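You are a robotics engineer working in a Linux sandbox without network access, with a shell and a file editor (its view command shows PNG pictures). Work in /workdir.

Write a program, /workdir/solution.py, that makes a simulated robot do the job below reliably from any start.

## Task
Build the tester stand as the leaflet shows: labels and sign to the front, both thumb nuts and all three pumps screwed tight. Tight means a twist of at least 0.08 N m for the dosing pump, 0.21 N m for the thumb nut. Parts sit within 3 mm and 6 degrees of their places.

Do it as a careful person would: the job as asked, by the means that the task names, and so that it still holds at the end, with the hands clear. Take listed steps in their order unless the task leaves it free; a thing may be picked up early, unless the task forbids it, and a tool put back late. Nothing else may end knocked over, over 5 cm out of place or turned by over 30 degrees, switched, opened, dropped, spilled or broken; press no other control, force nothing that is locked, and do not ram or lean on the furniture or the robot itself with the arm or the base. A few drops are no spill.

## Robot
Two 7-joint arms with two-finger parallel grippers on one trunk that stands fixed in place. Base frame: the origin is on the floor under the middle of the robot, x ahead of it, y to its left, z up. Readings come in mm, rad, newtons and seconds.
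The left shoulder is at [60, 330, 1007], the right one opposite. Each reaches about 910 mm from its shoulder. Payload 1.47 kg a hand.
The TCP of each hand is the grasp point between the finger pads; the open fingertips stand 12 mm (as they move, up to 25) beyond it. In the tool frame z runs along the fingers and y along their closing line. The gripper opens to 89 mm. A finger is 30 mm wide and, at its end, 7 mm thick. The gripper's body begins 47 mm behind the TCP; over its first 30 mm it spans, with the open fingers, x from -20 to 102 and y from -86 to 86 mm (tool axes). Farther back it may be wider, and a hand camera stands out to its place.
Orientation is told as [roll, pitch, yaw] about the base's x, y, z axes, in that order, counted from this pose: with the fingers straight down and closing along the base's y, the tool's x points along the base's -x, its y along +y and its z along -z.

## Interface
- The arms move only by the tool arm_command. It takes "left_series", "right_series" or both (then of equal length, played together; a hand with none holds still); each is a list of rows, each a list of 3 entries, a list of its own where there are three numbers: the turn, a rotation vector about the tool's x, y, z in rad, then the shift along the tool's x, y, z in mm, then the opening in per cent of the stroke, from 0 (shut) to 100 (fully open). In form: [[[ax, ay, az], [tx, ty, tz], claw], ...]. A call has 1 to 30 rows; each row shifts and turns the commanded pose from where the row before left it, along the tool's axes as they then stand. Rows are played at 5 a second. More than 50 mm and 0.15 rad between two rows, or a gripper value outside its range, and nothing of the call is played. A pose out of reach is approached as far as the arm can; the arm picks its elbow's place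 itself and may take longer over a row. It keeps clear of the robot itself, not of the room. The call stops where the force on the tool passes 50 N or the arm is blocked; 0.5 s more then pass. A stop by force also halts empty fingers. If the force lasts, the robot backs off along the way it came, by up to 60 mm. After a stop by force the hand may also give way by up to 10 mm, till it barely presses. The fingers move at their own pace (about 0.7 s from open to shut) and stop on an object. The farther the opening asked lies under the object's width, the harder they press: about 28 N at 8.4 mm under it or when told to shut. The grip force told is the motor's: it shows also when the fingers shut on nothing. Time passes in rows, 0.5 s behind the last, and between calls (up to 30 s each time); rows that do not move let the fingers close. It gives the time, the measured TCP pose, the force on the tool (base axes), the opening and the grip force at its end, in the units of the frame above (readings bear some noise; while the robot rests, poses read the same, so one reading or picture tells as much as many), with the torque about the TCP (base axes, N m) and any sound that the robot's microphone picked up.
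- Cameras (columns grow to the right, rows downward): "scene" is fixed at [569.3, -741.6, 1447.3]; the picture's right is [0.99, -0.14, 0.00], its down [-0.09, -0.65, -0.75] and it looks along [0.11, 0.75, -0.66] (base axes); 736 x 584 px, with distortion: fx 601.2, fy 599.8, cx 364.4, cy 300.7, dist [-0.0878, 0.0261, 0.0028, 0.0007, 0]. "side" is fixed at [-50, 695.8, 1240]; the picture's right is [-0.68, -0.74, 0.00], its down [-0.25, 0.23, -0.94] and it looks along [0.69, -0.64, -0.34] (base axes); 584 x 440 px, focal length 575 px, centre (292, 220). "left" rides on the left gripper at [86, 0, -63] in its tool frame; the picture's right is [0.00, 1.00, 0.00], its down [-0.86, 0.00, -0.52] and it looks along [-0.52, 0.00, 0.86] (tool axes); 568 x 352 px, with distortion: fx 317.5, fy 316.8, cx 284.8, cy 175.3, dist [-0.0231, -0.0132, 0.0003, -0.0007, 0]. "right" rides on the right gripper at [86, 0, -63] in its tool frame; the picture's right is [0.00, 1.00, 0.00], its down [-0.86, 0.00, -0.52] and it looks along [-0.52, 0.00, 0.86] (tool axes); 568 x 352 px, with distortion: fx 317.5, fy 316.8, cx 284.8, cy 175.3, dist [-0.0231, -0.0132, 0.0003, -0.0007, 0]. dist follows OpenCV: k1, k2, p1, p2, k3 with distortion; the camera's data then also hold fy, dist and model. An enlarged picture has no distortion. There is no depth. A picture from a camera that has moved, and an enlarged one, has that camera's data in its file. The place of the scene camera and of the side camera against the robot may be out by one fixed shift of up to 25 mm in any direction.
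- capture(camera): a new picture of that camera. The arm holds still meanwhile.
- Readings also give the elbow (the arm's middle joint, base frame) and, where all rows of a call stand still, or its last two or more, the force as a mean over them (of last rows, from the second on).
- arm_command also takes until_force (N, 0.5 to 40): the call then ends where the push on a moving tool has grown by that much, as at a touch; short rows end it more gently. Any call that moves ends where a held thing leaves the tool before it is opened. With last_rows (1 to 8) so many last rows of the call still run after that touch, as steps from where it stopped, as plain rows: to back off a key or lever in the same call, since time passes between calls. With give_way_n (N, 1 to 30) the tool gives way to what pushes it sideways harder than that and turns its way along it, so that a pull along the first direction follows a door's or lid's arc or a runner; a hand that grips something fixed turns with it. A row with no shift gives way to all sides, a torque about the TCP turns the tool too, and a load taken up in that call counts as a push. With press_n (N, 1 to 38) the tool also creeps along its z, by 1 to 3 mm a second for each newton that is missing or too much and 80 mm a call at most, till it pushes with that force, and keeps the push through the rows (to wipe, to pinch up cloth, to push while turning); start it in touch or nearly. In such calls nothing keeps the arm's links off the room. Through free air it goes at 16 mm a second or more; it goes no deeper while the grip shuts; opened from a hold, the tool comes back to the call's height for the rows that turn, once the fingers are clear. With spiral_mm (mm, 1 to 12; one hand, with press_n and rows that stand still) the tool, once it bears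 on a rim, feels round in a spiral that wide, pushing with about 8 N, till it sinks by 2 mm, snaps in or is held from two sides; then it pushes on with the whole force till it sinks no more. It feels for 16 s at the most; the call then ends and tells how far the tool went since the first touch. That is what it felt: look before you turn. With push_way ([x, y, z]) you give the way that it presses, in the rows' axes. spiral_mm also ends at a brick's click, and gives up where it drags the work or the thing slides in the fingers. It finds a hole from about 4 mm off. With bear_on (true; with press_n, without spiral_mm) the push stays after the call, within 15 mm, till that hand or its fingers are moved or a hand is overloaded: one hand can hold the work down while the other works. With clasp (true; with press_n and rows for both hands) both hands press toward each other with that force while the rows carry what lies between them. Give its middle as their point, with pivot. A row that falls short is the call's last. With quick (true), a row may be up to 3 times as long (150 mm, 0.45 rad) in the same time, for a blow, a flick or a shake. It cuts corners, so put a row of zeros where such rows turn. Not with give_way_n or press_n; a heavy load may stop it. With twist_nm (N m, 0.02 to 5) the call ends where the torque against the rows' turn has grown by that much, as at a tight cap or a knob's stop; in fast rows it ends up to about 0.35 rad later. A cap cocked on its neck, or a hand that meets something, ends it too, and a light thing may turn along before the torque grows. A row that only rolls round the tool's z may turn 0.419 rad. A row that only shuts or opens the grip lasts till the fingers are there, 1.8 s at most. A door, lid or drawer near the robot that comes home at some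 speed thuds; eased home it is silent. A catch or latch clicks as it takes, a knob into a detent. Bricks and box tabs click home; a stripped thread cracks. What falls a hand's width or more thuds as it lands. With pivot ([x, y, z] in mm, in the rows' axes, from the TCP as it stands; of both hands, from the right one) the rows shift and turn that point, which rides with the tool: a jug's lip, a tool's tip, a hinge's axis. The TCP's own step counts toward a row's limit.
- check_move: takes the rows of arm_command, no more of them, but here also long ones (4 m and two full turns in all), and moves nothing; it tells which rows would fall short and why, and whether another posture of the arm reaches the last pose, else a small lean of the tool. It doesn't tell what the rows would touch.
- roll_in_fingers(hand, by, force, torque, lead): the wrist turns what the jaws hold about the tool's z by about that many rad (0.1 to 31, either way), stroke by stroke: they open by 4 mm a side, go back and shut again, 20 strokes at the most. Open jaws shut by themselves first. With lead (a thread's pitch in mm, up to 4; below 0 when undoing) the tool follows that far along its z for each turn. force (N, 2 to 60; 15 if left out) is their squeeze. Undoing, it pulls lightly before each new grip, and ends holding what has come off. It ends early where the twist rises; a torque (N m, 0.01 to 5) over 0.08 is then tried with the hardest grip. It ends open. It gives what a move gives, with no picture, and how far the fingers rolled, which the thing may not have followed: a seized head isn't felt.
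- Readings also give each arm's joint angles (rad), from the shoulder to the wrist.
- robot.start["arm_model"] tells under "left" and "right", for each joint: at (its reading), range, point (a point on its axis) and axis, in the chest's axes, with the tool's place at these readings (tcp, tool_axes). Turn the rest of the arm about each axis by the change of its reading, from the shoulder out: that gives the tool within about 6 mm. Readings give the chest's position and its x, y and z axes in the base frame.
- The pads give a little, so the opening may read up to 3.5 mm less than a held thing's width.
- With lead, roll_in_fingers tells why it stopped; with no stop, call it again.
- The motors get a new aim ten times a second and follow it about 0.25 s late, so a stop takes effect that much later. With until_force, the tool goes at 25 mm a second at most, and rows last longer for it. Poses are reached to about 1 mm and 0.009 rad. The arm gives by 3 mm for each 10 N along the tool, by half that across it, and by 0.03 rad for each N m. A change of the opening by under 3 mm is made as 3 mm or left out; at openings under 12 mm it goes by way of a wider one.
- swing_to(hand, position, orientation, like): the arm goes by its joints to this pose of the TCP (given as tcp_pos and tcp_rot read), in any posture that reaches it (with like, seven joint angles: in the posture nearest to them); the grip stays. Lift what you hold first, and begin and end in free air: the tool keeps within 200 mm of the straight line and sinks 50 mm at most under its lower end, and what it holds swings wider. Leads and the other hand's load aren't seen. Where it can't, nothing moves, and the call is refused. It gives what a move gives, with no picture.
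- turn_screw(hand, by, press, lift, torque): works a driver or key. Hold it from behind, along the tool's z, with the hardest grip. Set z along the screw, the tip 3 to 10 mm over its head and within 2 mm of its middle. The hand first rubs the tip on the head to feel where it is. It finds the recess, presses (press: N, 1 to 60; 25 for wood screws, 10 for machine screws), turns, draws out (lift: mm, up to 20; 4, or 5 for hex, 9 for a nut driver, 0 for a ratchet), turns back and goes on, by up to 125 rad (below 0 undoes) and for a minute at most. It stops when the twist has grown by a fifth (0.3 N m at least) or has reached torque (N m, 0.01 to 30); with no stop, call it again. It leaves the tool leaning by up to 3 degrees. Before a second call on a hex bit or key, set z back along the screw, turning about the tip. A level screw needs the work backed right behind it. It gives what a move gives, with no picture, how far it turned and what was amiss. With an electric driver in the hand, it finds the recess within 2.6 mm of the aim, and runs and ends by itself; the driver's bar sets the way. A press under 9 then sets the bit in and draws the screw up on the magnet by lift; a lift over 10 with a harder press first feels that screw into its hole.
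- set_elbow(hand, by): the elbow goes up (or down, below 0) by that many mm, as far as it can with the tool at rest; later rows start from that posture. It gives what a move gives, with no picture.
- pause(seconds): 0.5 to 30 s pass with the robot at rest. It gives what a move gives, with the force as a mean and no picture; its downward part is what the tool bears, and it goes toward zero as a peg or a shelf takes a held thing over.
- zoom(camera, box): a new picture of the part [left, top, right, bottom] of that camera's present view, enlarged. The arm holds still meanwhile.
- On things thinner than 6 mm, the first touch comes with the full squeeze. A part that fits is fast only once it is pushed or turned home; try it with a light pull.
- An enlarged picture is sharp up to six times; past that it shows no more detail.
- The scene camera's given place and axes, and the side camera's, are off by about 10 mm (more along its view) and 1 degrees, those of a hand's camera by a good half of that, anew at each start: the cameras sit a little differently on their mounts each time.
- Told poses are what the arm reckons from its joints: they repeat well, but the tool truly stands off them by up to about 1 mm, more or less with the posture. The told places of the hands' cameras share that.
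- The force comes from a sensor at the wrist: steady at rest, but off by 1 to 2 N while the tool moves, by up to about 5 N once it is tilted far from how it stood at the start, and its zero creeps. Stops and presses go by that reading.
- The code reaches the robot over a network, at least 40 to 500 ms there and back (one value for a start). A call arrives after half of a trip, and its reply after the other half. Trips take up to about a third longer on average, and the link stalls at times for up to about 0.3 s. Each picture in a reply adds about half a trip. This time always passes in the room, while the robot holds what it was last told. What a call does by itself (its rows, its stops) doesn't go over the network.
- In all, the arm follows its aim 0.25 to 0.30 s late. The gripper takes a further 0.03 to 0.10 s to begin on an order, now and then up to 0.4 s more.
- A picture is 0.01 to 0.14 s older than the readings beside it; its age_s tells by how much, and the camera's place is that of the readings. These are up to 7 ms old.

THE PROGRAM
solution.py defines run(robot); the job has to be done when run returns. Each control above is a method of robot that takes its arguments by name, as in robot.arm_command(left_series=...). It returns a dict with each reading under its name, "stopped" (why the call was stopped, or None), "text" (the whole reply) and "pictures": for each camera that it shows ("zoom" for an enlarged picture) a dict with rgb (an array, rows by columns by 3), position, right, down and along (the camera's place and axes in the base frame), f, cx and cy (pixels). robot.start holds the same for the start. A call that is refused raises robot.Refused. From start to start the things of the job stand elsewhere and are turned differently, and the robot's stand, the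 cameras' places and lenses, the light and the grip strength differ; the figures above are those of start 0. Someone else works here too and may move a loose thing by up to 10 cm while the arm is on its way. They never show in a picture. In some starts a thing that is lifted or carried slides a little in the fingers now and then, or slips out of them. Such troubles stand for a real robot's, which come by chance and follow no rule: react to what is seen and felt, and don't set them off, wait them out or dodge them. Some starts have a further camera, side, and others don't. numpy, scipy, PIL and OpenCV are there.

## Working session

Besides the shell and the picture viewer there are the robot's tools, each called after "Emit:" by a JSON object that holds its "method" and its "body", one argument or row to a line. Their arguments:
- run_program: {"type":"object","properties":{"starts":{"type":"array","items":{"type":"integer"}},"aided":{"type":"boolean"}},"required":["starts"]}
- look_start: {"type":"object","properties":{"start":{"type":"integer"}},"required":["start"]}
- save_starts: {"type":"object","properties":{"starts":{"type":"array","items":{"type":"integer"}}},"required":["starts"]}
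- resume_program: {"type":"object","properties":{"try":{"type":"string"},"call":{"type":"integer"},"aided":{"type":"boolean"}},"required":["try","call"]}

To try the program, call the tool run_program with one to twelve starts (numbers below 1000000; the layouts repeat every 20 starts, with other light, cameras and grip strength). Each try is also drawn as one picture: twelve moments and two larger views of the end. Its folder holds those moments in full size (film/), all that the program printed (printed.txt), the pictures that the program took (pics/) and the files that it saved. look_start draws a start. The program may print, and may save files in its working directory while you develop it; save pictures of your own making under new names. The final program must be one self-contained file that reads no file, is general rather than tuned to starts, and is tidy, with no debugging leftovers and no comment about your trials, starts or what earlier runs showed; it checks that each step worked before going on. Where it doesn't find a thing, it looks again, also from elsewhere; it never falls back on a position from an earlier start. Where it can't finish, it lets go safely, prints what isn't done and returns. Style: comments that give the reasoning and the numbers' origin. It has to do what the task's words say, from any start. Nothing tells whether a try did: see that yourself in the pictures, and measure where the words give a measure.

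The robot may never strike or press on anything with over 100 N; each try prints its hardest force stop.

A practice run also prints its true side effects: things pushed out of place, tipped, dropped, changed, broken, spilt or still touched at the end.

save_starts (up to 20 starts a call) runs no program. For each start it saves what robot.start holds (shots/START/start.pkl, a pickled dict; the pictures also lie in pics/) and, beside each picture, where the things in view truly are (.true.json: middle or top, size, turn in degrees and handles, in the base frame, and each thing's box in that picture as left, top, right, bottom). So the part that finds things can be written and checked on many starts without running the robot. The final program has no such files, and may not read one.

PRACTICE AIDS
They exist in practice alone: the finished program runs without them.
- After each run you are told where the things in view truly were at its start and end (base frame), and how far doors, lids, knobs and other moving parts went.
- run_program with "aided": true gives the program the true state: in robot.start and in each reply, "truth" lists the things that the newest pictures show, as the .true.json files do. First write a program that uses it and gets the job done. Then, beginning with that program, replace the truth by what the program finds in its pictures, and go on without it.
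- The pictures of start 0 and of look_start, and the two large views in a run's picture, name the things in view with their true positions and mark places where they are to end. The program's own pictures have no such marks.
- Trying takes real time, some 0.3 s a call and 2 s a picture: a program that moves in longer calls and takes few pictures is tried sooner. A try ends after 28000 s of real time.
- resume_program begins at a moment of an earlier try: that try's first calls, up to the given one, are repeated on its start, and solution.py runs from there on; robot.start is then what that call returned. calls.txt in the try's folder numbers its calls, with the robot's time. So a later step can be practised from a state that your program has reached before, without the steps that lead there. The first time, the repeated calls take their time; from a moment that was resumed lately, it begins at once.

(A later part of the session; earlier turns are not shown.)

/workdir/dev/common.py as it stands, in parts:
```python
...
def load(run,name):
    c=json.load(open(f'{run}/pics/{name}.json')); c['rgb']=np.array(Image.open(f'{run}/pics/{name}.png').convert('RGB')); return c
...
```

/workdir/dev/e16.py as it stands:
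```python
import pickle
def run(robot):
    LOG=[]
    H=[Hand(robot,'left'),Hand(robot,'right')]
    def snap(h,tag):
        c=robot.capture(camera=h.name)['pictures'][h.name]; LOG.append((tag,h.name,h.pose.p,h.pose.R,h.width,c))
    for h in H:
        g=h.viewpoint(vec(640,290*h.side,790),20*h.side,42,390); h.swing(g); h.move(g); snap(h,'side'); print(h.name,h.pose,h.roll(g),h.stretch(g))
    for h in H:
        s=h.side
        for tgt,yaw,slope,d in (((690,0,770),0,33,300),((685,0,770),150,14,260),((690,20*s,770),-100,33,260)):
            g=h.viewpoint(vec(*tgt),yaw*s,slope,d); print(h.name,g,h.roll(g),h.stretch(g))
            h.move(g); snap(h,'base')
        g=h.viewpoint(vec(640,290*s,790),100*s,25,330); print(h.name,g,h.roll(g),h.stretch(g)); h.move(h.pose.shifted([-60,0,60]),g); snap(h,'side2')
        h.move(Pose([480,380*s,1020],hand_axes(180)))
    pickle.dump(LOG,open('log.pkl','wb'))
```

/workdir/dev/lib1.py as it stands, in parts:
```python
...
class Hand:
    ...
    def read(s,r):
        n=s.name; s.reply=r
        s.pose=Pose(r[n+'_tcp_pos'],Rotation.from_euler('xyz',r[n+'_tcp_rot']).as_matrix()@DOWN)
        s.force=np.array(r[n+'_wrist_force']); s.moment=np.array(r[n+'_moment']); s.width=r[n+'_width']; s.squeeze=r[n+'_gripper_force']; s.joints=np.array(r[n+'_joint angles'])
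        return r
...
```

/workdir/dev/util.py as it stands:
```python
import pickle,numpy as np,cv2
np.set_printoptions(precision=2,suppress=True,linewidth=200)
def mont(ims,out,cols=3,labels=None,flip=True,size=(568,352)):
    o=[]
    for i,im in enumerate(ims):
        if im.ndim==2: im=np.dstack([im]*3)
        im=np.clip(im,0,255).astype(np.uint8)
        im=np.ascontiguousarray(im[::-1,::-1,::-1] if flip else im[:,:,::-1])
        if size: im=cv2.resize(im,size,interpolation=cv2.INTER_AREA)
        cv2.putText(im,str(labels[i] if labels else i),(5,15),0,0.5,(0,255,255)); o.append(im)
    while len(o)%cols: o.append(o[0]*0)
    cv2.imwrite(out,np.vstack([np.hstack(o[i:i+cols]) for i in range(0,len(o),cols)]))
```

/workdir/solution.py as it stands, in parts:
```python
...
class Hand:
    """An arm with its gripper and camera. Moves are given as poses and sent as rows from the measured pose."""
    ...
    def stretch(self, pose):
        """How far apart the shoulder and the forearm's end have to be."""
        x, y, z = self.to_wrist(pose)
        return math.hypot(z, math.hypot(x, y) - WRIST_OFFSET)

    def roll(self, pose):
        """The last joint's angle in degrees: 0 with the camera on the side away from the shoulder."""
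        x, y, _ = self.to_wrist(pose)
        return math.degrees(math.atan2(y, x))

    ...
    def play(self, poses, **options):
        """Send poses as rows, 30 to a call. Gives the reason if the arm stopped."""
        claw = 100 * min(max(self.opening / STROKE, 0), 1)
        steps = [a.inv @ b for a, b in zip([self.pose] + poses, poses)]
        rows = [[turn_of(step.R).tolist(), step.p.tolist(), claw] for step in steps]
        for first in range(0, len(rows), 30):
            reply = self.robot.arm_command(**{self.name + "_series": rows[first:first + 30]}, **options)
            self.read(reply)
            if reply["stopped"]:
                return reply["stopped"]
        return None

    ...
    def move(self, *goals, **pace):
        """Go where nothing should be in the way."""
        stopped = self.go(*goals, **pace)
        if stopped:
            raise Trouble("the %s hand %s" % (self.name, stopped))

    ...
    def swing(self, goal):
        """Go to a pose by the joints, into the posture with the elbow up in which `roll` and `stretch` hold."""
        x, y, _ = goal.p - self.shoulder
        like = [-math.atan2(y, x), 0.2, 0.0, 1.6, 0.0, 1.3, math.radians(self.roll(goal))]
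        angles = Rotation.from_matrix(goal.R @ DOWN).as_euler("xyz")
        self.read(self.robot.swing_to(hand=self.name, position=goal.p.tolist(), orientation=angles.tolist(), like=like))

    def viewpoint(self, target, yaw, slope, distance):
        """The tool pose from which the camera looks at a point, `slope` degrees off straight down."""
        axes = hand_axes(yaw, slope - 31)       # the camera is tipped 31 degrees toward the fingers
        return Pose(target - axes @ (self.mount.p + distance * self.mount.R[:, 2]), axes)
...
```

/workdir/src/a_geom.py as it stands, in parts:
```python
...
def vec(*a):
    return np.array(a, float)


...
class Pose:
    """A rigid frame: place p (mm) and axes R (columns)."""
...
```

View /workdir/pics/a.png

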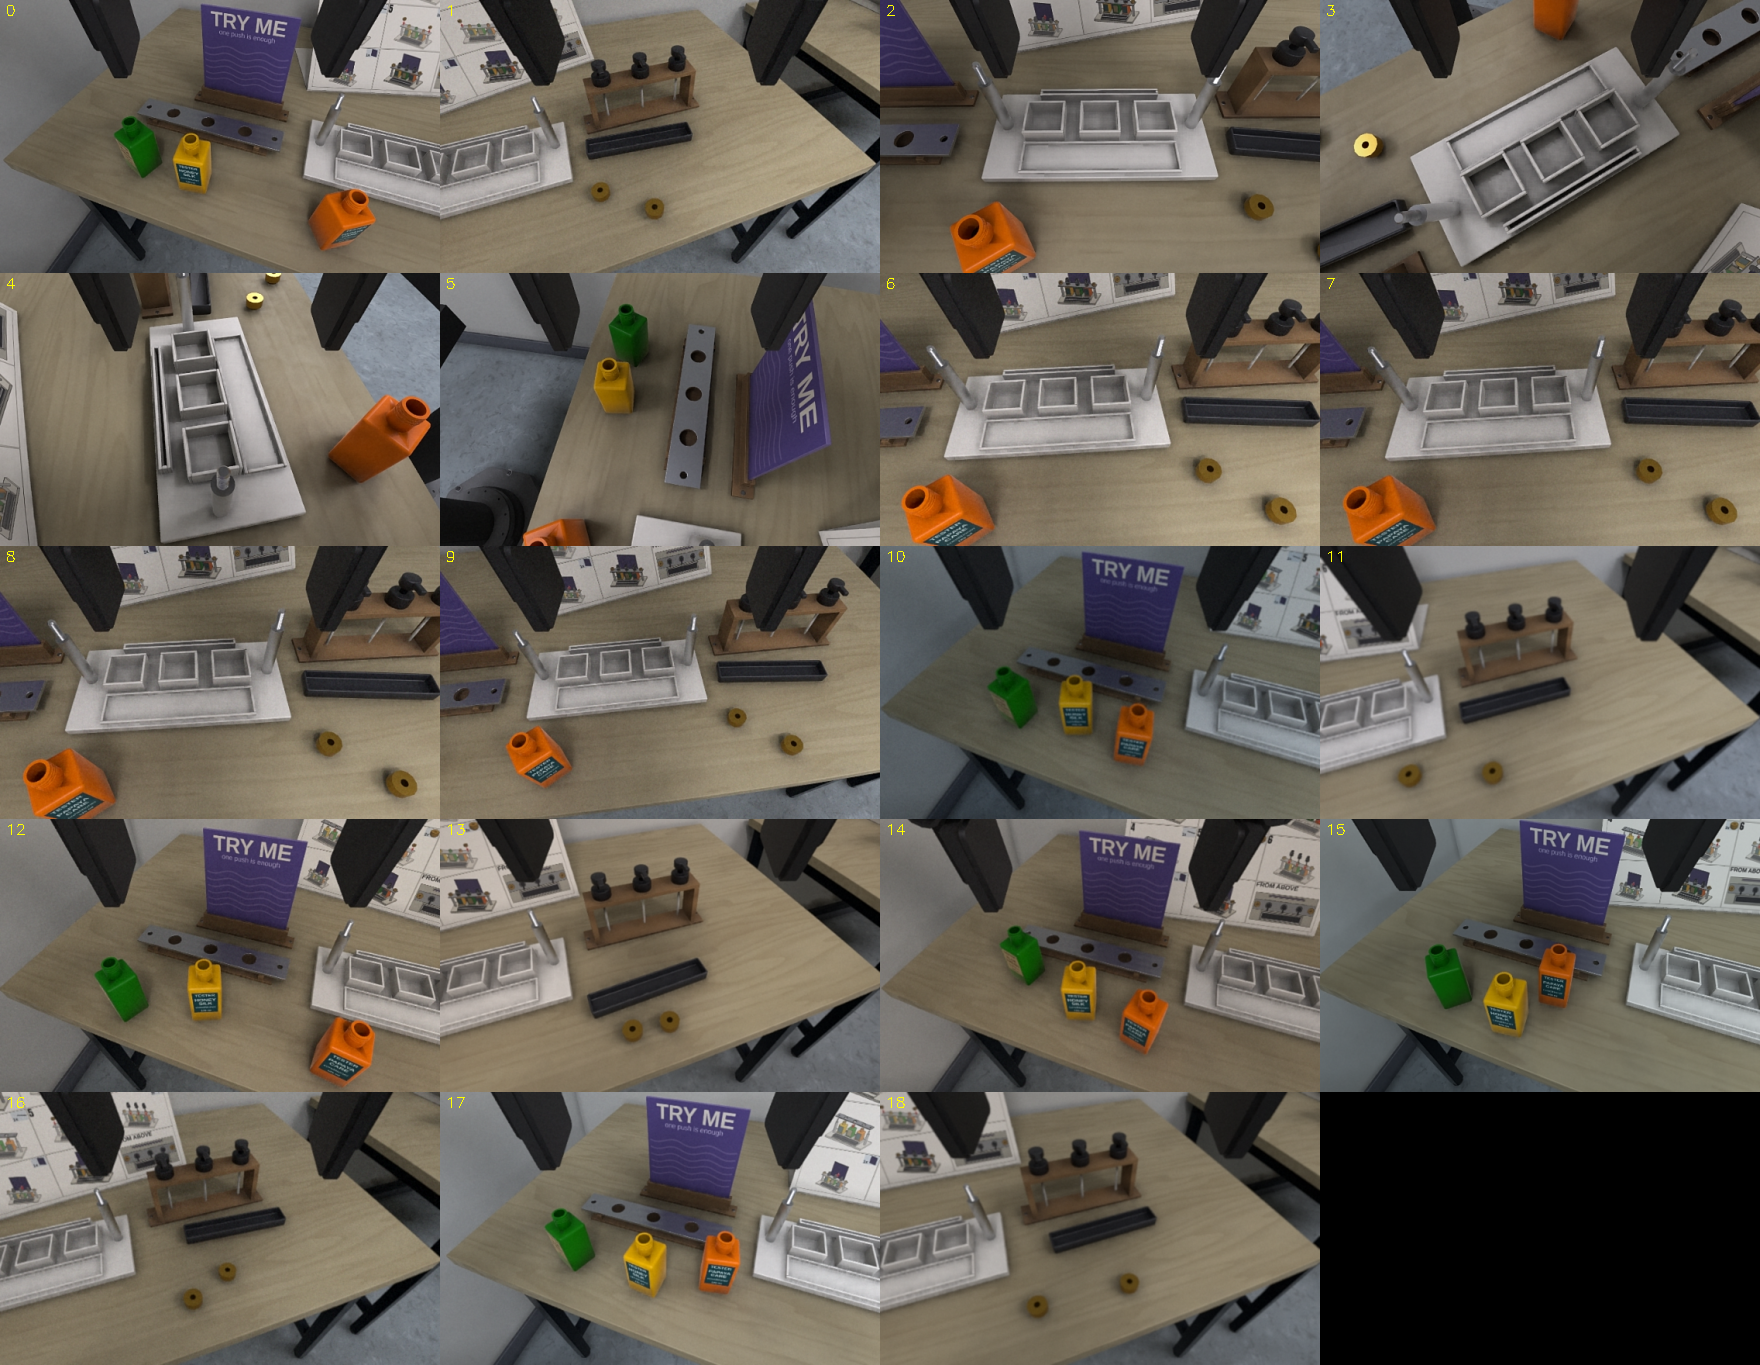

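```bash
cd /workdir && cat > /tmp/a.py <<'E'
exec(open('dev/util.py').read()); exec(open('src/a_geom.py').read())
for k in range(20,30):
    L=pickle.load(open(f'runs/020_start{k}/log.pkl','rb'))
    print(k,[str(Pose(l[2],l[3])) for l in L[6:9]])
E
python /tmp/a.py; sed -n 14,26p runs/020_start25/calls.txt | cut -c1-250
```

```text
20 ['(587.5, -50.1, 977.1; yaw -4.4, tilt 3.9)', '(587.5, -50.1, 977.0; yaw -4.4, tilt 3.9)', '(587.5, -50.1, 977.0; yaw -4.4, tilt 3.9)']
21 ['(588.6, -49.9, 977.8; yaw -4.1, tilt 4.1)', '(589.7, -49.5, 976.6; yaw -4.1, tilt 4.1)', '(589.6, -49.4, 976.7; yaw -4.1, tilt 4.1)']
22 ['(587.7, -46.1, 977.6; yaw -3.6, tilt 4.1)', '(588.6, -45.4, 976.4; yaw -3.6, tilt 4.1)', '(588.6, -45.3, 976.5; yaw -3.6, tilt 4.1)']
23 ['(590.9, -42.6, 974.7; yaw -3.1, tilt 4.1)', '(591.3, -42.8, 975.5; yaw -3.2, tilt 4.1)', '(591.3, -42.8, 975.4; yaw -3.2, tilt 4.1)']
24 ['(589.2, -42.8, 974.7; yaw -3.3, tilt 3.9)', '(589.2, -42.6, 975.5; yaw -3.3, tilt 4.0)', '(589.2, -42.6, 975.5; yaw -3.3, tilt 4.0)']
25 ['(587.7, -44.7, 976.7; yaw -3.8, tilt 3.9)', '(587.4, -44.7, 977.2; yaw -3.8, tilt 4.0)', '(587.5, -44.7, 977.2; yaw -3.8, tilt 4.0)']
26 ['(587.6, -44.4, 976.0; yaw -3.8, tilt 4.0)', '(587.6, -44.4, 976.1; yaw -3.8, tilt 4.0)', '(587.6, -44.4, 976.1; yaw -3.8, tilt 4.0)']
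27 ['(588.6, -41.7, 974.4; yaw -3.0, tilt 3.7)', '(588.5, -41.7, 974.4; yaw -3.0, tilt 3.7)', '(588.5, -41.7, 974.4; yaw -3.0, tilt 3.7)']
28 ['(587.1, -44.3, 974.9; yaw -3.4, tilt 3.3)', '(587.0, -44.3, 974.9; yaw -3.4, tilt 3.3)', '(587.0, -44.3, 974.8; yaw -3.4, tilt 3.3)']
29 ['(588.5, -47.9, 977.1; yaw -3.9, tilt 3.9)', '(588.4, -48.1, 978.1; yaw -4.0, tilt 4.0)', '(588.4, -48.1, 978.0; yaw -4.0, tilt 4.0)']
14 25.6 s capture
15 28.9 s arm_command
16 30.9 s arm_command
17 31.1 s capture
18 32.1 s arm_command
19 32.4 s capture
20 33.4 s arm_command
21 34.5 s arm_command
22 34.7 s capture
23 36.2 s arm_command
24 36.4 s capture
25 37.4 s arm_command
```

```bash
cd /workdir && ls runs/020_start25 runs/020_start25/film | head -30; python - <<'E'
from PIL import Image
im=Image.open('/workdir/runs/020_start25/film.png'); print(im.size)
E
```

```text
runs/020_start25:
calls.txt
film
film.png
log.pkl
pics
printed.txt
solution.py

runs/020_start25/film:
00_0s.png
01_5s.png
02_5s.png
03_15s.png
04_15s.png
05_25s.png
06_25s.png
07_31s.png
08_31s.png
09_36s.png
10_36s.png
11_37s.png
(1280, 1000)
```

View /workdir/runs/020_start25/film.png

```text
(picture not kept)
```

```bash
cd /workdir && cat > dev/e17.py <<'E'
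def run(robot):
    rd=Hand.read
    def read(s,r):
        rd(s,r); s.r=r
    Hand.read=read
    h=Hand(robot,'right'); print(robot.start['right_joint angles'],np.round(robot.start['arm_model']['right']['axis'][0]),robot.start['arm_model']['right']['range'])
    g=h.viewpoint(vec(640,290*h.side,790),20*h.side,42,390); h.swing(g); print(h.pose,h.r['right_joint angles'],h.r['right_elbow'],h.r['text'][:300])
    g=h.viewpoint(vec(690,0,770),0,33,300); h.move(g); print(h.pose,h.r['right_joint angles'],h.r['right_elbow'],h.r['text'][:600], list(h.r.keys()))
E
cat src/a_geom.py src/b_vision.py src/d_arm.py dev/e17.py > solution.py
```

```text
(no output)
```

Emit:
{"method": "run_program", "body": {
  "starts": [25]
}}

```text
start 25: the program ran to its end; ended at 5 s after 2 calls; force stops 0; side effects: none; picture: runs/021_start25/film.png
truly, at the start (base frame, mm): tester bottle middle [570.0, 307.0, 792.0], turned -83.0 degrees; tester bottle middle [571.0, 402.0, 792.0], turned -112.0 degrees; tester bottle middle [555.0, 99.0, 792.0], turned -59.0 degrees; locking plate middle [685.0, 330.0, 758.0], turned -90.0 degrees; drip tray middle [677.0, -270.0, 749.0], turned -96.0 degrees; tester sign middle [770.0, 290.0, 841.0], turned -90.0 degrees; dosing pump middle [748.0, -230.0, 812.0], turned -90.0 degrees; dosing pump middle [748.0, -300.0, 812.0], turned -90.0 degrees; dosing pump middle [748.0, -370.0, 812.0], turned -90.0 degrees; thumb nut middle [541.0, -251.0, 748.0], turned -67.0 degrees; thumb nut middle [594.0, -183.0, 748.0], turned -85.0 degrees
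truly, at the end (base frame, mm): tester bottle middle [570.0, 307.0, 792.0], turned -83.0 degrees; tester bottle middle [571.0, 402.0, 792.0], turned -112.0 degrees; tester bottle middle [555.0, 99.0, 792.0], turned -59.0 degrees; locking plate middle [685.0, 330.0, 758.0], turned -90.0 degrees; drip tray middle [677.0, -270.0, 749.0], turned -96.0 degrees; tester sign middle [770.0, 290.0, 841.0], turned -90.0 degrees; dosing pump middle [748.0, -230.0, 812.0], turned -90.0 degrees; dosing pump middle [748.0, -300.0, 812.0], turned -90.0 degrees; dosing pump middle [748.0, -370.0, 812.0], turned -90.0 degrees; thumb nut middle [541.0, -251.0, 748.0], turned -67.0 degrees; thumb nut middle [594.0, -183.0, 748.0], turned -85.0 degrees; tester stand base middle [700.0, 0.0, 801.0], turned -90.0 degrees
[-0.396, -0.279, -0.412, 1.894, -0.108, 1.51, 2.354] [0. 0. 1.] [[-3.05433, 3.05433], [-2.02458, 2.05949], [-3.05433, 3.05433], [-0.05236, 3.15905], [-3.05433, 3.05433], [-1.65806, 3.10669], [-3.05433, 3.05433]]
(484.1, -232.7, 1034.8; yaw -20.1, tilt 11.1) [-1.288, -0.986, 1.075, 2.107, 0.838, 1.436, 3.063] [39.8, -95.9, 1188.9] clock: 2.5
left_tcp_pos: [382.3, 84.5, 1095.6]
left_tcp_rot: [0.0, 0.0, 0.0]
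left_wrist_force: [0.2, -0.2, -0.1]
left_moment: [0.03, 0.04, 0.0]
left_width: 88.7
left_gripper_force: 0.0
left_joint angles: [0.663, -0.244, -0.01, 1.929, -0.002, 1.457, -2.489]
left_elbow: [45.0, 343.1, 1304.1]
right_tcp
(579.6, -61.2, 981.5; yaw -5.1, tilt 4.3) [-1.742, -1.293, 1.281, 1.494, 1.312, 1.794, 3.058] [157.0, -65.1, 1102.0] clock: 4.6
left_tcp_pos: [382.3, 84.6, 1095.6]
left_tcp_rot: [0.0, 0.0, 0.0]
left_wrist_force: [0.2, -0.5, 0.1]
left_moment: [0.07, 0.04, 0.0]
left_width: 88.7
left_gripper_force: 0.0
left_joint angles: [0.663, -0.244, -0.01, 1.929, -0.002, 1.457, -2.489]
left_elbow: [45.0, 343.1, 1304.1]
right_tcp_pos: [579.6, -61.2, 981.5]
right_tcp_rot: [0.002, -0.075, -0.089]
right_wrist_force: [0.0, 0.0, 0.0]
right_moment: [0.01, 0.01, 0.0]
right_width: 88.7
right_gripper_force: 0.2
right_joint angles: [-1.742, -1.293, 1.281, 1.494, 1.312, 1.794, 3.058]
right_elbow: [157.0, -65.1, 1102.0]
right hand out o ['stopped', 'text', 'clock', 'left_tcp_pos', 'left_tcp_rot', 'left_wrist_force', 'left_moment', 'left_width', 'left_gripper_force', 'left_joint angles', 'left_elbow', 'right_tcp_pos', 'right_tcp_rot', 'right_wrist_force', 'right_moment', 'right_width', 'right_gripper_force', 'right_joint angles', 'right_elbow', 'right hand out of reach, approached as far as the arm can', "right joints allow a turn about the tool's z of", 'chest position', 'chest axes', 'pictures']
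```

```bash
cd /workdir && python - <<'E'
s=open('src/d_arm.py').read()
s=s.replace('''        like = [-math.atan2(y, x), 0.2, 0.0, 1.6, 0.0, 1.3, math.radians(self.roll(goal))]
''','''        like = [-self.side * math.atan2(y, x), 0.2, 0.0, 1.6, 0.0, 1.3, self.side * math.radians(self.roll(goal))]
''')
s=s.replace('''            if reply["stopped"]:
                return reply["stopped"]
''','''            if reply["stopped"] or "out of reach" in reply["text"]:
                return reply["stopped"] or "fell short of its pose"
''')
open('src/d_arm.py','w').write(s)
s=open('dev/e16.py').read()
import re
s=s.replace("; print(h.name,h.pose,h.roll(g),h.stretch(g))","").replace("; print(h.name,g,h.roll(g),h.stretch(g))","")
s=s.replace("vec(640,290*h.side,790),20*h.side,42,390","vec(630,290*h.side,790),12*h.side,44,380")
open('dev/e16.py','w').write(s)
E
rm -rf runs/020_* runs/021_*; cat src/a_geom.py src/b_vision.py src/d_arm.py dev/e16.py > solution.py
```

```text
(no output)
```

Emit:
{"method": "run_program", "body": {
  "starts": [30,31,32,33,34,35,36,37,38,39,21,26]
}}

```text
start 30: the program ran to its end; ended at 47 s after 24 calls; force stops 0; side effects: none; picture: runs/022_start30/film.png
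truly, at the start (base frame, mm): tester bottle middle [546.0, 310.0, 792.0], turned -98.0 degrees; tester bottle middle [575.0, 417.0, 792.0], turned -125.0 degrees; tester bottle middle [574.0, 198.0, 792.0], turned -82.0 degrees; locking plate middle [685.0, 330.0, 758.0], turned -90.0 degrees; drip tray middle [643.0, -266.0, 749.0], turned -96.0 degrees; tester sign middle [770.0, 290.0, 841.0], turned -90.0 degrees; dosing pump middle [748.0, -230.0, 812.0], turned -90.0 degrees; dosing pump middle [748.0, -300.0, 812.0], turned -90.0 degrees; dosing pump middle [748.0, -370.0, 812.0], turned -90.0 degrees; thumb nut middle [580.0, -206.0, 748.0], turned -103.0 degrees; thumb nut middle [540.0, -260.0, 748.0], turned -112.0 degrees; tester stand base middle [700.0, 0.0, 801.0], turned -90.0 degrees
truly, at the end (base frame, mm): tester bottle middle [546.0, 310.0, 792.0], turned -98.0 degrees; tester bottle middle [575.0, 417.0, 792.0], turned -125.0 degrees; tester bottle middle [574.0, 198.0, 792.0], turned -82.0 degrees; locking plate middle [685.0, 330.0, 758.0], turned -90.0 degrees; drip tray middle [643.0, -266.0, 749.0], turned -96.0 degrees; tester sign middle [770.0, 290.0, 841.0], turned -90.0 degrees; dosing pump middle [748.0, -230.0, 812.0], turned -90.0 degrees; dosing pump middle [748.0, -300.0, 812.0], turned -90.0 degrees; dosing pump middle [748.0, -370.0, 812.0], turned -90.0 degrees; thumb nut middle [580.0, -206.0, 748.0], turned -103.0 degrees; thumb nut middle [540.0, -260.0, 748.0], turned -112.0 degrees

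start 31: the program ran to its end; ended at 52 s after 24 calls; force stops 0; side effects: none; picture: runs/022_start31/film.png
truly, at the start (base frame, mm): tester bottle middle [582.0, 298.0, 792.0], turned -103.0 degrees; tester bottle middle [546.0, 394.0, 792.0], turned -86.0 degrees; tester bottle middle [571.0, 140.0, 792.0], turned -90.0 degrees; locking plate middle [685.0, 330.0, 758.0], turned -90.0 degrees; drip tray middle [672.0, -257.0, 749.0], turned -88.0 degrees; tester sign middle [770.0, 290.0, 841.0], turned -90.0 degrees; dosing pump middle [748.0, -230.0, 812.0], turned -90.0 degrees; dosing pump middle [748.0, -300.0, 812.0], turned -90.0 degrees; dosing pump middle [748.0, -370.0, 812.0], turned -90.0 degrees; thumb nut middle [585.0, -216.0, 748.0], turned -67.0 degrees; thumb nut middle [556.0, -266.0, 748.0], turned -85.0 degrees
truly, at the end (base frame, mm): tester bottle middle [582.0, 298.0, 792.0], turned -103.0 degrees; tester bottle middle [546.0, 394.0, 792.0], turned -86.0 degrees; tester bottle middle [571.0, 140.0, 792.0], turned -90.0 degrees; locking plate middle [685.0, 330.0, 758.0], turned -90.0 degrees; drip tray middle [672.0, -257.0, 749.0], turned -88.0 degrees; tester sign middle [770.0, 290.0, 841.0], turned -90.0 degrees; dosing pump middle [748.0, -230.0, 812.0], turned -90.0 degrees; dosing pump middle [748.0, -300.0, 812.0], turned -90.0 degrees; dosing pump middle [748.0, -370.0, 812.0], turned -90.0 degrees; thumb nut middle [585.0, -216.0, 748.0], turned -67.0 degrees; thumb nut middle [556.0, -266.0, 748.0], turned -85.0 degrees

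start 32: the program ran to its end; ended at 55 s after 24 calls; force stops 0; side effects: none; picture: runs/022_start32/film.png
truly, at the start (base frame, mm): tester bottle middle [564.0, 304.0, 792.0], turned -64.0 degrees; tester bottle middle [574.0, 433.0, 792.0], turned -112.0 degrees; tester bottle middle [596.0, 191.0, 792.0], turned -102.0 degrees; locking plate middle [685.0, 330.0, 758.0], turned -90.0 degrees; drip tray middle [681.0, -312.0, 749.0], turned -92.0 degrees; tester sign middle [770.0, 290.0, 841.0], turned -90.0 degrees; dosing pump middle [748.0, -230.0, 812.0], turned -90.0 degrees; dosing pump middle [748.0, -300.0, 812.0], turned -90.0 degrees; dosing pump middle [748.0, -370.0, 812.0], turned -90.0 degrees; thumb nut middle [565.0, -232.0, 748.0], turned -117.0 degrees; thumb nut middle [524.0, -281.0, 748.0], turned -88.0 degrees; tester stand base middle [700.0, 0.0, 801.0], turned -90.0 degrees
truly, at the end (base frame, mm): tester bottle middle [564.0, 304.0, 792.0], turned -64.0 degrees; tester bottle middle [574.0, 433.0, 792.0], turned -112.0 degrees; tester bottle middle [596.0, 191.0, 792.0], turned -102.0 degrees; locking plate middle [685.0, 330.0, 758.0], turned -90.0 degrees; drip tray middle [681.0, -312.0, 749.0], turned -92.0 degrees; tester sign middle [770.0, 290.0, 841.0], turned -90.0 degrees; dosing pump middle [748.0, -230.0, 812.0], turned -90.0 degrees; dosing pump middle [748.0, -300.0, 812.0], turned -90.0 degrees; dosing pump middle [748.0, -370.0, 812.0], turned -90.0 degrees; thumb nut middle [565.0, -232.0, 748.0], turned -117.0 degrees; thumb nut middle [524.0, -281.0, 748.0], turned -88.0 degrees

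start 33: the program ran to its end; ended at 55 s after 24 calls; force stops 0; side effects: none; picture: runs/022_start33/film.png
truly, at the start (base frame, mm): tester bottle middle [556.0, 307.0, 792.0], turned -67.0 degrees; tester bottle middle [563.0, 403.0, 792.0], turned -116.0 degrees; tester bottle middle [558.0, 123.0, 792.0], turned -114.0 degrees; locking plate middle [685.0, 330.0, 758.0], turned -90.0 degrees; drip tray middle [652.0, -301.0, 749.0], turned -88.0 degrees; tester sign middle [770.0, 290.0, 841.0], turned -90.0 degrees; dosing pump middle [748.0, -230.0, 812.0], turned -90.0 degrees; dosing pump middle [748.0, -300.0, 812.0], turned -90.0 degrees; dosing pump middle [748.0, -370.0, 812.0], turned -90.0 degrees; thumb nut middle [576.0, -226.0, 748.0], turned -114.0 degrees; thumb nut middle [531.0, -307.0, 748.0], turned -97.0 degrees; tester stand base middle [700.0, 0.0, 801.0], turned -90.0 degrees
truly, at the end (base frame, mm): tester bottle middle [556.0, 307.0, 792.0], turned -67.0 degrees; tester bottle middle [563.0, 403.0, 792.0], turned -116.0 degrees; tester bottle middle [558.0, 123.0, 792.0], turned -114.0 degrees; locking plate middle [685.0, 330.0, 758.0], turned -90.0 degrees; drip tray middle [652.0, -301.0, 749.0], turned -88.0 degrees; tester sign middle [770.0, 290.0, 841.0], turned -90.0 degrees; dosing pump middle [748.0, -230.0, 812.0], turned -90.0 degrees; dosing pump middle [748.0, -300.0, 812.0], turned -90.0 degrees; dosing pump middle [748.0, -370.0, 812.0], turned -90.0 degrees; thumb nut middle [576.0, -226.0, 748.0], turned -114.0 degrees; thumb nut middle [531.0, -307.0, 748.0], turned -97.0 degrees

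start 34: the program ran to its end; ended at 57 s after 24 calls; force stops 0; side effects: none; picture: runs/022_start34/film.png
truly, at the start (base frame, mm): tester bottle middle [592.0, 315.0, 792.0], turned -90.0 degrees; tester bottle middle [554.0, 395.0, 792.0], turned -131.0 degrees; tester bottle middle [561.0, 223.0, 792.0], turned -71.0 degrees; locking plate middle [685.0, 330.0, 758.0], turned -90.0 degrees; drip tray middle [653.0, -332.0, 749.0], turned -94.0 degrees; tester sign middle [770.0, 290.0, 841.0], turned -90.0 degrees; dosing pump middle [748.0, -230.0, 812.0], turned -90.0 degrees; dosing pump middle [748.0, -300.0, 812.0], turned -90.0 degrees; dosing pump middle [748.0, -370.0, 812.0], turned -90.0 degrees; thumb nut middle [589.0, -239.0, 748.0], turned -58.0 degrees; thumb nut middle [538.0, -299.0, 748.0], turned -91.0 degrees; tester stand base middle [700.0, 0.0, 801.0], turned -90.0 degrees
truly, at the end (base frame, mm): tester bottle middle [592.0, 315.0, 792.0], turned -90.0 degrees; tester bottle middle [554.0, 395.0, 792.0], turned -131.0 degrees; tester bottle middle [561.0, 223.0, 792.0], turned -71.0 degrees; locking plate middle [685.0, 330.0, 758.0], turned -90.0 degrees; drip tray middle [653.0, -332.0, 749.0], turned -94.0 degrees; tester sign middle [770.0, 290.0, 841.0], turned -90.0 degrees; dosing pump middle [748.0, -230.0, 812.0], turned -90.0 degrees; dosing pump middle [748.0, -300.0, 812.0], turned -90.0 degrees; dosing pump middle [748.0, -370.0, 812.0], turned -90.0 degrees; thumb nut middle [589.0, -239.0, 748.0], turned -58.0 degrees; thumb nut middle [538.0, -299.0, 748.0], turned -91.0 degrees

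start 35: the program ran to its end; ended at 46 s after 24 calls; force stops 0; side effects: none; picture: runs/022_start35/film.png
truly, at the start (base frame, mm): tester bottle middle [586.0, 317.0, 792.0], turned -107.0 degrees; tester bottle middle [552.0, 394.0, 792.0], turned -83.0 degrees; tester bottle middle [563.0, 150.0, 792.0], turned -84.0 degrees; locking plate middle [685.0, 330.0, 758.0], turned -90.0 degrees; drip tray middle [678.0, -286.0, 749.0], turned -92.0 degrees; tester sign middle [770.0, 290.0, 841.0], turned -90.0 degrees; dosing pump middle [748.0, -230.0, 812.0], turned -90.0 degrees; dosing pump middle [748.0, -300.0, 812.0], turned -90.0 degrees; dosing pump middle [748.0, -370.0, 812.0], turned -90.0 degrees; thumb nut middle [532.0, -169.0, 748.0], turned -125.0 degrees; thumb nut middle [598.0, -239.0, 748.0], turned -72.0 degrees
truly, at the end (base frame, mm): tester bottle middle [586.0, 317.0, 792.0], turned -107.0 degrees; tester bottle middle [552.0, 394.0, 792.0], turned -83.0 degrees; tester bottle middle [563.0, 150.0, 792.0], turned -84.0 degrees; locking plate middle [685.0, 330.0, 758.0], turned -90.0 degrees; drip tray middle [678.0, -286.0, 749.0], turned -92.0 degrees; tester sign middle [770.0, 290.0, 841.0], turned -90.0 degrees; dosing pump middle [748.0, -230.0, 812.0], turned -90.0 degrees; dosing pump middle [748.0, -300.0, 812.0], turned -90.0 degrees; dosing pump middle [748.0, -370.0, 812.0], turned -90.0 degrees; thumb nut middle [532.0, -169.0, 748.0], turned -125.0 degrees; thumb nut middle [598.0, -239.0, 748.0], turned -72.0 degrees

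start 36: the program ran to its end; ended at 60 s after 24 calls; force stops 0; side effects: none; picture: runs/022_start36/film.png
truly, at the start (base frame, mm): tester bottle middle [578.0, 288.0, 792.0], turned -100.0 degrees; tester bottle middle [595.0, 357.0, 792.0], turned -98.0 degrees; tester bottle middle [583.0, 154.0, 792.0], turned -88.0 degrees; locking plate middle [685.0, 330.0, 758.0], turned -90.0 degrees; drip tray middle [680.0, -269.0, 749.0], turned -89.0 degrees; tester sign middle [770.0, 290.0, 841.0], turned -90.0 degrees; dosing pump middle [748.0, -230.0, 812.0], turned -90.0 degrees; dosing pump middle [748.0, -300.0, 812.0], turned -90.0 degrees; dosing pump middle [748.0, -370.0, 812.0], turned -90.0 degrees; thumb nut middle [541.0, -176.0, 748.0], turned -105.0 degrees; thumb nut middle [581.0, -315.0, 748.0], turned -68.0 degrees; tester stand base middle [700.0, 0.0, 801.0], turned -90.0 degrees
truly, at the end (base frame, mm): tester bottle middle [578.0, 288.0, 792.0], turned -100.0 degrees; tester bottle middle [595.0, 357.0, 792.0], turned -98.0 degrees; tester bottle middle [583.0, 154.0, 792.0], turned -88.0 degrees; locking plate middle [685.0, 330.0, 758.0], turned -90.0 degrees; drip tray middle [680.0, -269.0, 749.0], turned -89.0 degrees; tester sign middle [770.0, 290.0, 841.0], turned -90.0 degrees; dosing pump middle [748.0, -230.0, 812.0], turned -90.0 degrees; dosing pump middle [748.0, -300.0, 812.0], turned -90.0 degrees; dosing pump middle [748.0, -370.0, 812.0], turned -90.0 degrees; thumb nut middle [541.0, -176.0, 748.0], turned -105.0 degrees; thumb nut middle [581.0, -315.0, 748.0], turned -68.0 degrees

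start 37: the program ran to its end; ended at 61 s after 24 calls; force stops 0; side effects: none; picture: runs/022_start37/film.png
truly, at the start (base frame, mm): tester bottle middle [595.0, 301.0, 792.0], turned -98.0 degrees; tester bottle middle [594.0, 372.0, 792.0], turned -114.0 degrees; tester bottle middle [558.0, 213.0, 792.0], turned -77.0 degrees; locking plate middle [685.0, 330.0, 758.0], turned -90.0 degrees; drip tray middle [620.0, -292.0, 749.0], turned -93.0 degrees; tester sign middle [770.0, 290.0, 841.0], turned -90.0 degrees; dosing pump middle [748.0, -230.0, 812.0], turned -90.0 degrees; dosing pump middle [748.0, -300.0, 812.0], turned -90.0 degrees; dosing pump middle [748.0, -370.0, 812.0], turned -90.0 degrees; thumb nut middle [542.0, -251.0, 748.0], turned -91.0 degrees; thumb nut middle [555.0, -326.0, 748.0], turned -90.0 degrees
truly, at the end (base frame, mm): tester bottle middle [595.0, 301.0, 792.0], turned -98.0 degrees; tester bottle middle [594.0, 372.0, 792.0], turned -114.0 degrees; tester bottle middle [558.0, 213.0, 792.0], turned -77.0 degrees; locking plate middle [685.0, 330.0, 758.0], turned -90.0 degrees; drip tray middle [620.0, -292.0, 749.0], turned -93.0 degrees; tester sign middle [770.0, 290.0, 841.0], turned -90.0 degrees; dosing pump middle [748.0, -230.0, 812.0], turned -90.0 degrees; dosing pump middle [748.0, -300.0, 812.0], turned -90.0 degrees; dosing pump middle [748.0, -370.0, 812.0], turned -90.0 degrees; thumb nut middle [542.0, -251.0, 748.0], turned -91.0 degrees; thumb nut middle [555.0, -326.0, 748.0], turned -90.0 degrees

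start 38: the program ran to its end; ended at 46 s after 24 calls; force stops 0; side effects: none; picture: runs/022_start38/film.png
truly, at the start (base frame, mm): tester bottle middle [576.0, 302.0, 792.0], turned -68.0 degrees; tester bottle middle [596.0, 429.0, 792.0], turned -122.0 degrees; tester bottle middle [544.0, 205.0, 792.0], turned -102.0 degrees; locking plate middle [685.0, 330.0, 758.0], turned -90.0 degrees; drip tray middle [676.0, -307.0, 749.0], turned -82.0 degrees; tester sign middle [770.0, 290.0, 841.0], turned -90.0 degrees; dosing pump middle [748.0, -230.0, 812.0], turned -90.0 degrees; dosing pump middle [748.0, -300.0, 812.0], turned -90.0 degrees; dosing pump middle [748.0, -370.0, 812.0], turned -90.0 degrees; thumb nut middle [580.0, -207.0, 748.0], turned -108.0 degrees; thumb nut middle [555.0, -351.0, 748.0], turned -68.0 degrees
truly, at the end (base frame, mm): tester bottle middle [576.0, 302.0, 792.0], turned -68.0 degrees; tester bottle middle [596.0, 429.0, 792.0], turned -122.0 degrees; tester bottle middle [544.0, 205.0, 792.0], turned -102.0 degrees; locking plate middle [685.0, 330.0, 758.0], turned -90.0 degrees; drip tray middle [676.0, -307.0, 749.0], turned -82.0 degrees; tester sign middle [770.0, 290.0, 841.0], turned -90.0 degrees; dosing pump middle [748.0, -230.0, 812.0], turned -90.0 degrees; dosing pump middle [748.0, -300.0, 812.0], turned -90.0 degrees; dosing pump middle [748.0, -370.0, 812.0], turned -90.0 degrees; thumb nut middle [580.0, -207.0, 748.0], turned -108.0 degrees; thumb nut middle [555.0, -351.0, 748.0], turned -68.0 degrees

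start 39: the program ran to its end; ended at 54 s after 24 calls; force stops 0; side effects: none; picture: runs/022_start39/film.png
truly, at the start (base frame, mm): tester bottle middle [609.0, 311.0, 792.0], turned -79.0 degrees; tester bottle middle [599.0, 441.0, 792.0], turned -114.0 degrees; tester bottle middle [590.0, 154.0, 792.0], turned -82.0 degrees; locking plate middle [685.0, 330.0, 758.0], turned -90.0 degrees; drip tray middle [662.0, -338.0, 749.0], turned -93.0 degrees; tester sign middle [770.0, 290.0, 841.0], turned -90.0 degrees; dosing pump middle [748.0, -230.0, 812.0], turned -90.0 degrees; dosing pump middle [748.0, -300.0, 812.0], turned -90.0 degrees; dosing pump middle [748.0, -370.0, 812.0], turned -90.0 degrees; thumb nut middle [558.0, -125.0, 748.0], turned -60.0 degrees; thumb nut middle [575.0, -294.0, 748.0], turned -75.0 degrees
truly, at the end (base frame, mm): tester bottle middle [609.0, 311.0, 792.0], turned -79.0 degrees; tester bottle middle [599.0, 441.0, 792.0], turned -114.0 degrees; tester bottle middle [590.0, 154.0, 792.0], turned -82.0 degrees; locking plate middle [685.0, 330.0, 758.0], turned -90.0 degrees; drip tray middle [662.0, -338.0, 749.0], turned -93.0 degrees; tester sign middle [770.0, 290.0, 841.0], turned -90.0 degrees; dosing pump middle [748.0, -230.0, 812.0], turned -90.0 degrees; dosing pump middle [748.0, -300.0, 812.0], turned -90.0 degrees; dosing pump middle [748.0, -370.0, 812.0], turned -90.0 degrees; thumb nut middle [558.0, -125.0, 748.0], turned -60.0 degrees; thumb nut middle [575.0, -294.0, 748.0], turned -75.0 degrees

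start 21: the program ran to its end; ended at 58 s after 24 calls; force stops 0; side effects: none; picture: runs/022_start21/film.png
truly, at the start (base frame, mm): tester bottle middle [608.0, 303.0, 792.0], turned -88.0 degrees; tester bottle middle [572.0, 406.0, 792.0], turned -137.0 degrees; tester bottle middle [577.0, 151.0, 792.0], turned -111.0 degrees; locking plate middle [685.0, 330.0, 758.0], turned -90.0 degrees; drip tray middle [664.0, -268.0, 749.0], turned -91.0 degrees; tester sign middle [770.0, 290.0, 841.0], turned -90.0 degrees; dosing pump middle [748.0, -230.0, 812.0], turned -90.0 degrees; dosing pump middle [748.0, -300.0, 812.0], turned -90.0 degrees; dosing pump middle [748.0, -370.0, 812.0], turned -90.0 degrees; thumb nut middle [583.0, -94.0, 748.0], turned -74.0 degrees; thumb nut middle [550.0, -201.0, 748.0], turned -91.0 degrees
truly, at the end (base frame, mm): tester bottle middle [608.0, 303.0, 792.0], turned -88.0 degrees; tester bottle middle [572.0, 406.0, 792.0], turned -137.0 degrees; tester bottle middle [577.0, 151.0, 792.0], turned -111.0 degrees; locking plate middle [685.0, 330.0, 758.0], turned -90.0 degrees; drip tray middle [664.0, -268.0, 749.0], turned -91.0 degrees; tester sign middle [770.0, 290.0, 841.0], turned -90.0 degrees; dosing pump middle [748.0, -230.0, 812.0], turned -90.0 degrees; dosing pump middle [748.0, -300.0, 812.0], turned -90.0 degrees; dosing pump middle [748.0, -370.0, 812.0], turned -90.0 degrees; thumb nut middle [583.0, -94.0, 748.0], turned -74.0 degrees; thumb nut middle [550.0, -201.0, 748.0], turned -91.0 degrees

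start 26: the program ran to its end; ended at 49 s after 24 calls; force stops 0; side effects: none; picture: runs/022_start26/film.png
truly, at the start (base frame, mm): tester bottle middle [546.0, 298.0, 792.0], turned -83.0 degrees; tester bottle middle [557.0, 398.0, 792.0], turned -137.0 degrees; tester bottle middle [613.0, 252.0, 792.0], turned -84.0 degrees; locking plate middle [685.0, 330.0, 758.0], turned -90.0 degrees; drip tray middle [639.0, -278.0, 749.0], turned -70.0 degrees; tester sign middle [770.0, 290.0, 841.0], turned -90.0 degrees; dosing pump middle [748.0, -230.0, 812.0], turned -90.0 degrees; dosing pump middle [748.0, -300.0, 812.0], turned -90.0 degrees; dosing pump middle [748.0, -370.0, 812.0], turned -90.0 degrees; thumb nut middle [555.0, -186.0, 748.0], turned -60.0 degrees; thumb nut middle [533.0, -315.0, 748.0], turned -65.0 degrees; tester stand base middle [700.0, 0.0, 801.0], turned -90.0 degrees
truly, at the end (base frame, mm): tester bottle middle [546.0, 298.0, 792.0], turned -83.0 degrees; tester bottle middle [557.0, 398.0, 792.0], turned -137.0 degrees; tester bottle middle [613.0, 252.0, 792.0], turned -84.0 degrees; locking plate middle [685.0, 330.0, 758.0], turned -90.0 degrees; drip tray middle [639.0, -278.0, 749.0], turned -70.0 degrees; tester sign middle [770.0, 290.0, 841.0], turned -90.0 degrees; dosing pump middle [748.0, -230.0, 812.0], turned -90.0 degrees; dosing pump middle [748.0, -300.0, 812.0], turned -90.0 degrees; dosing pump middle [748.0, -370.0, 812.0], turned -90.0 degrees; thumb nut middle [555.0, -186.0, 748.0], turned -60.0 degrees; thumb nut middle [533.0, -315.0, 748.0], turned -65.0 degrees
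```

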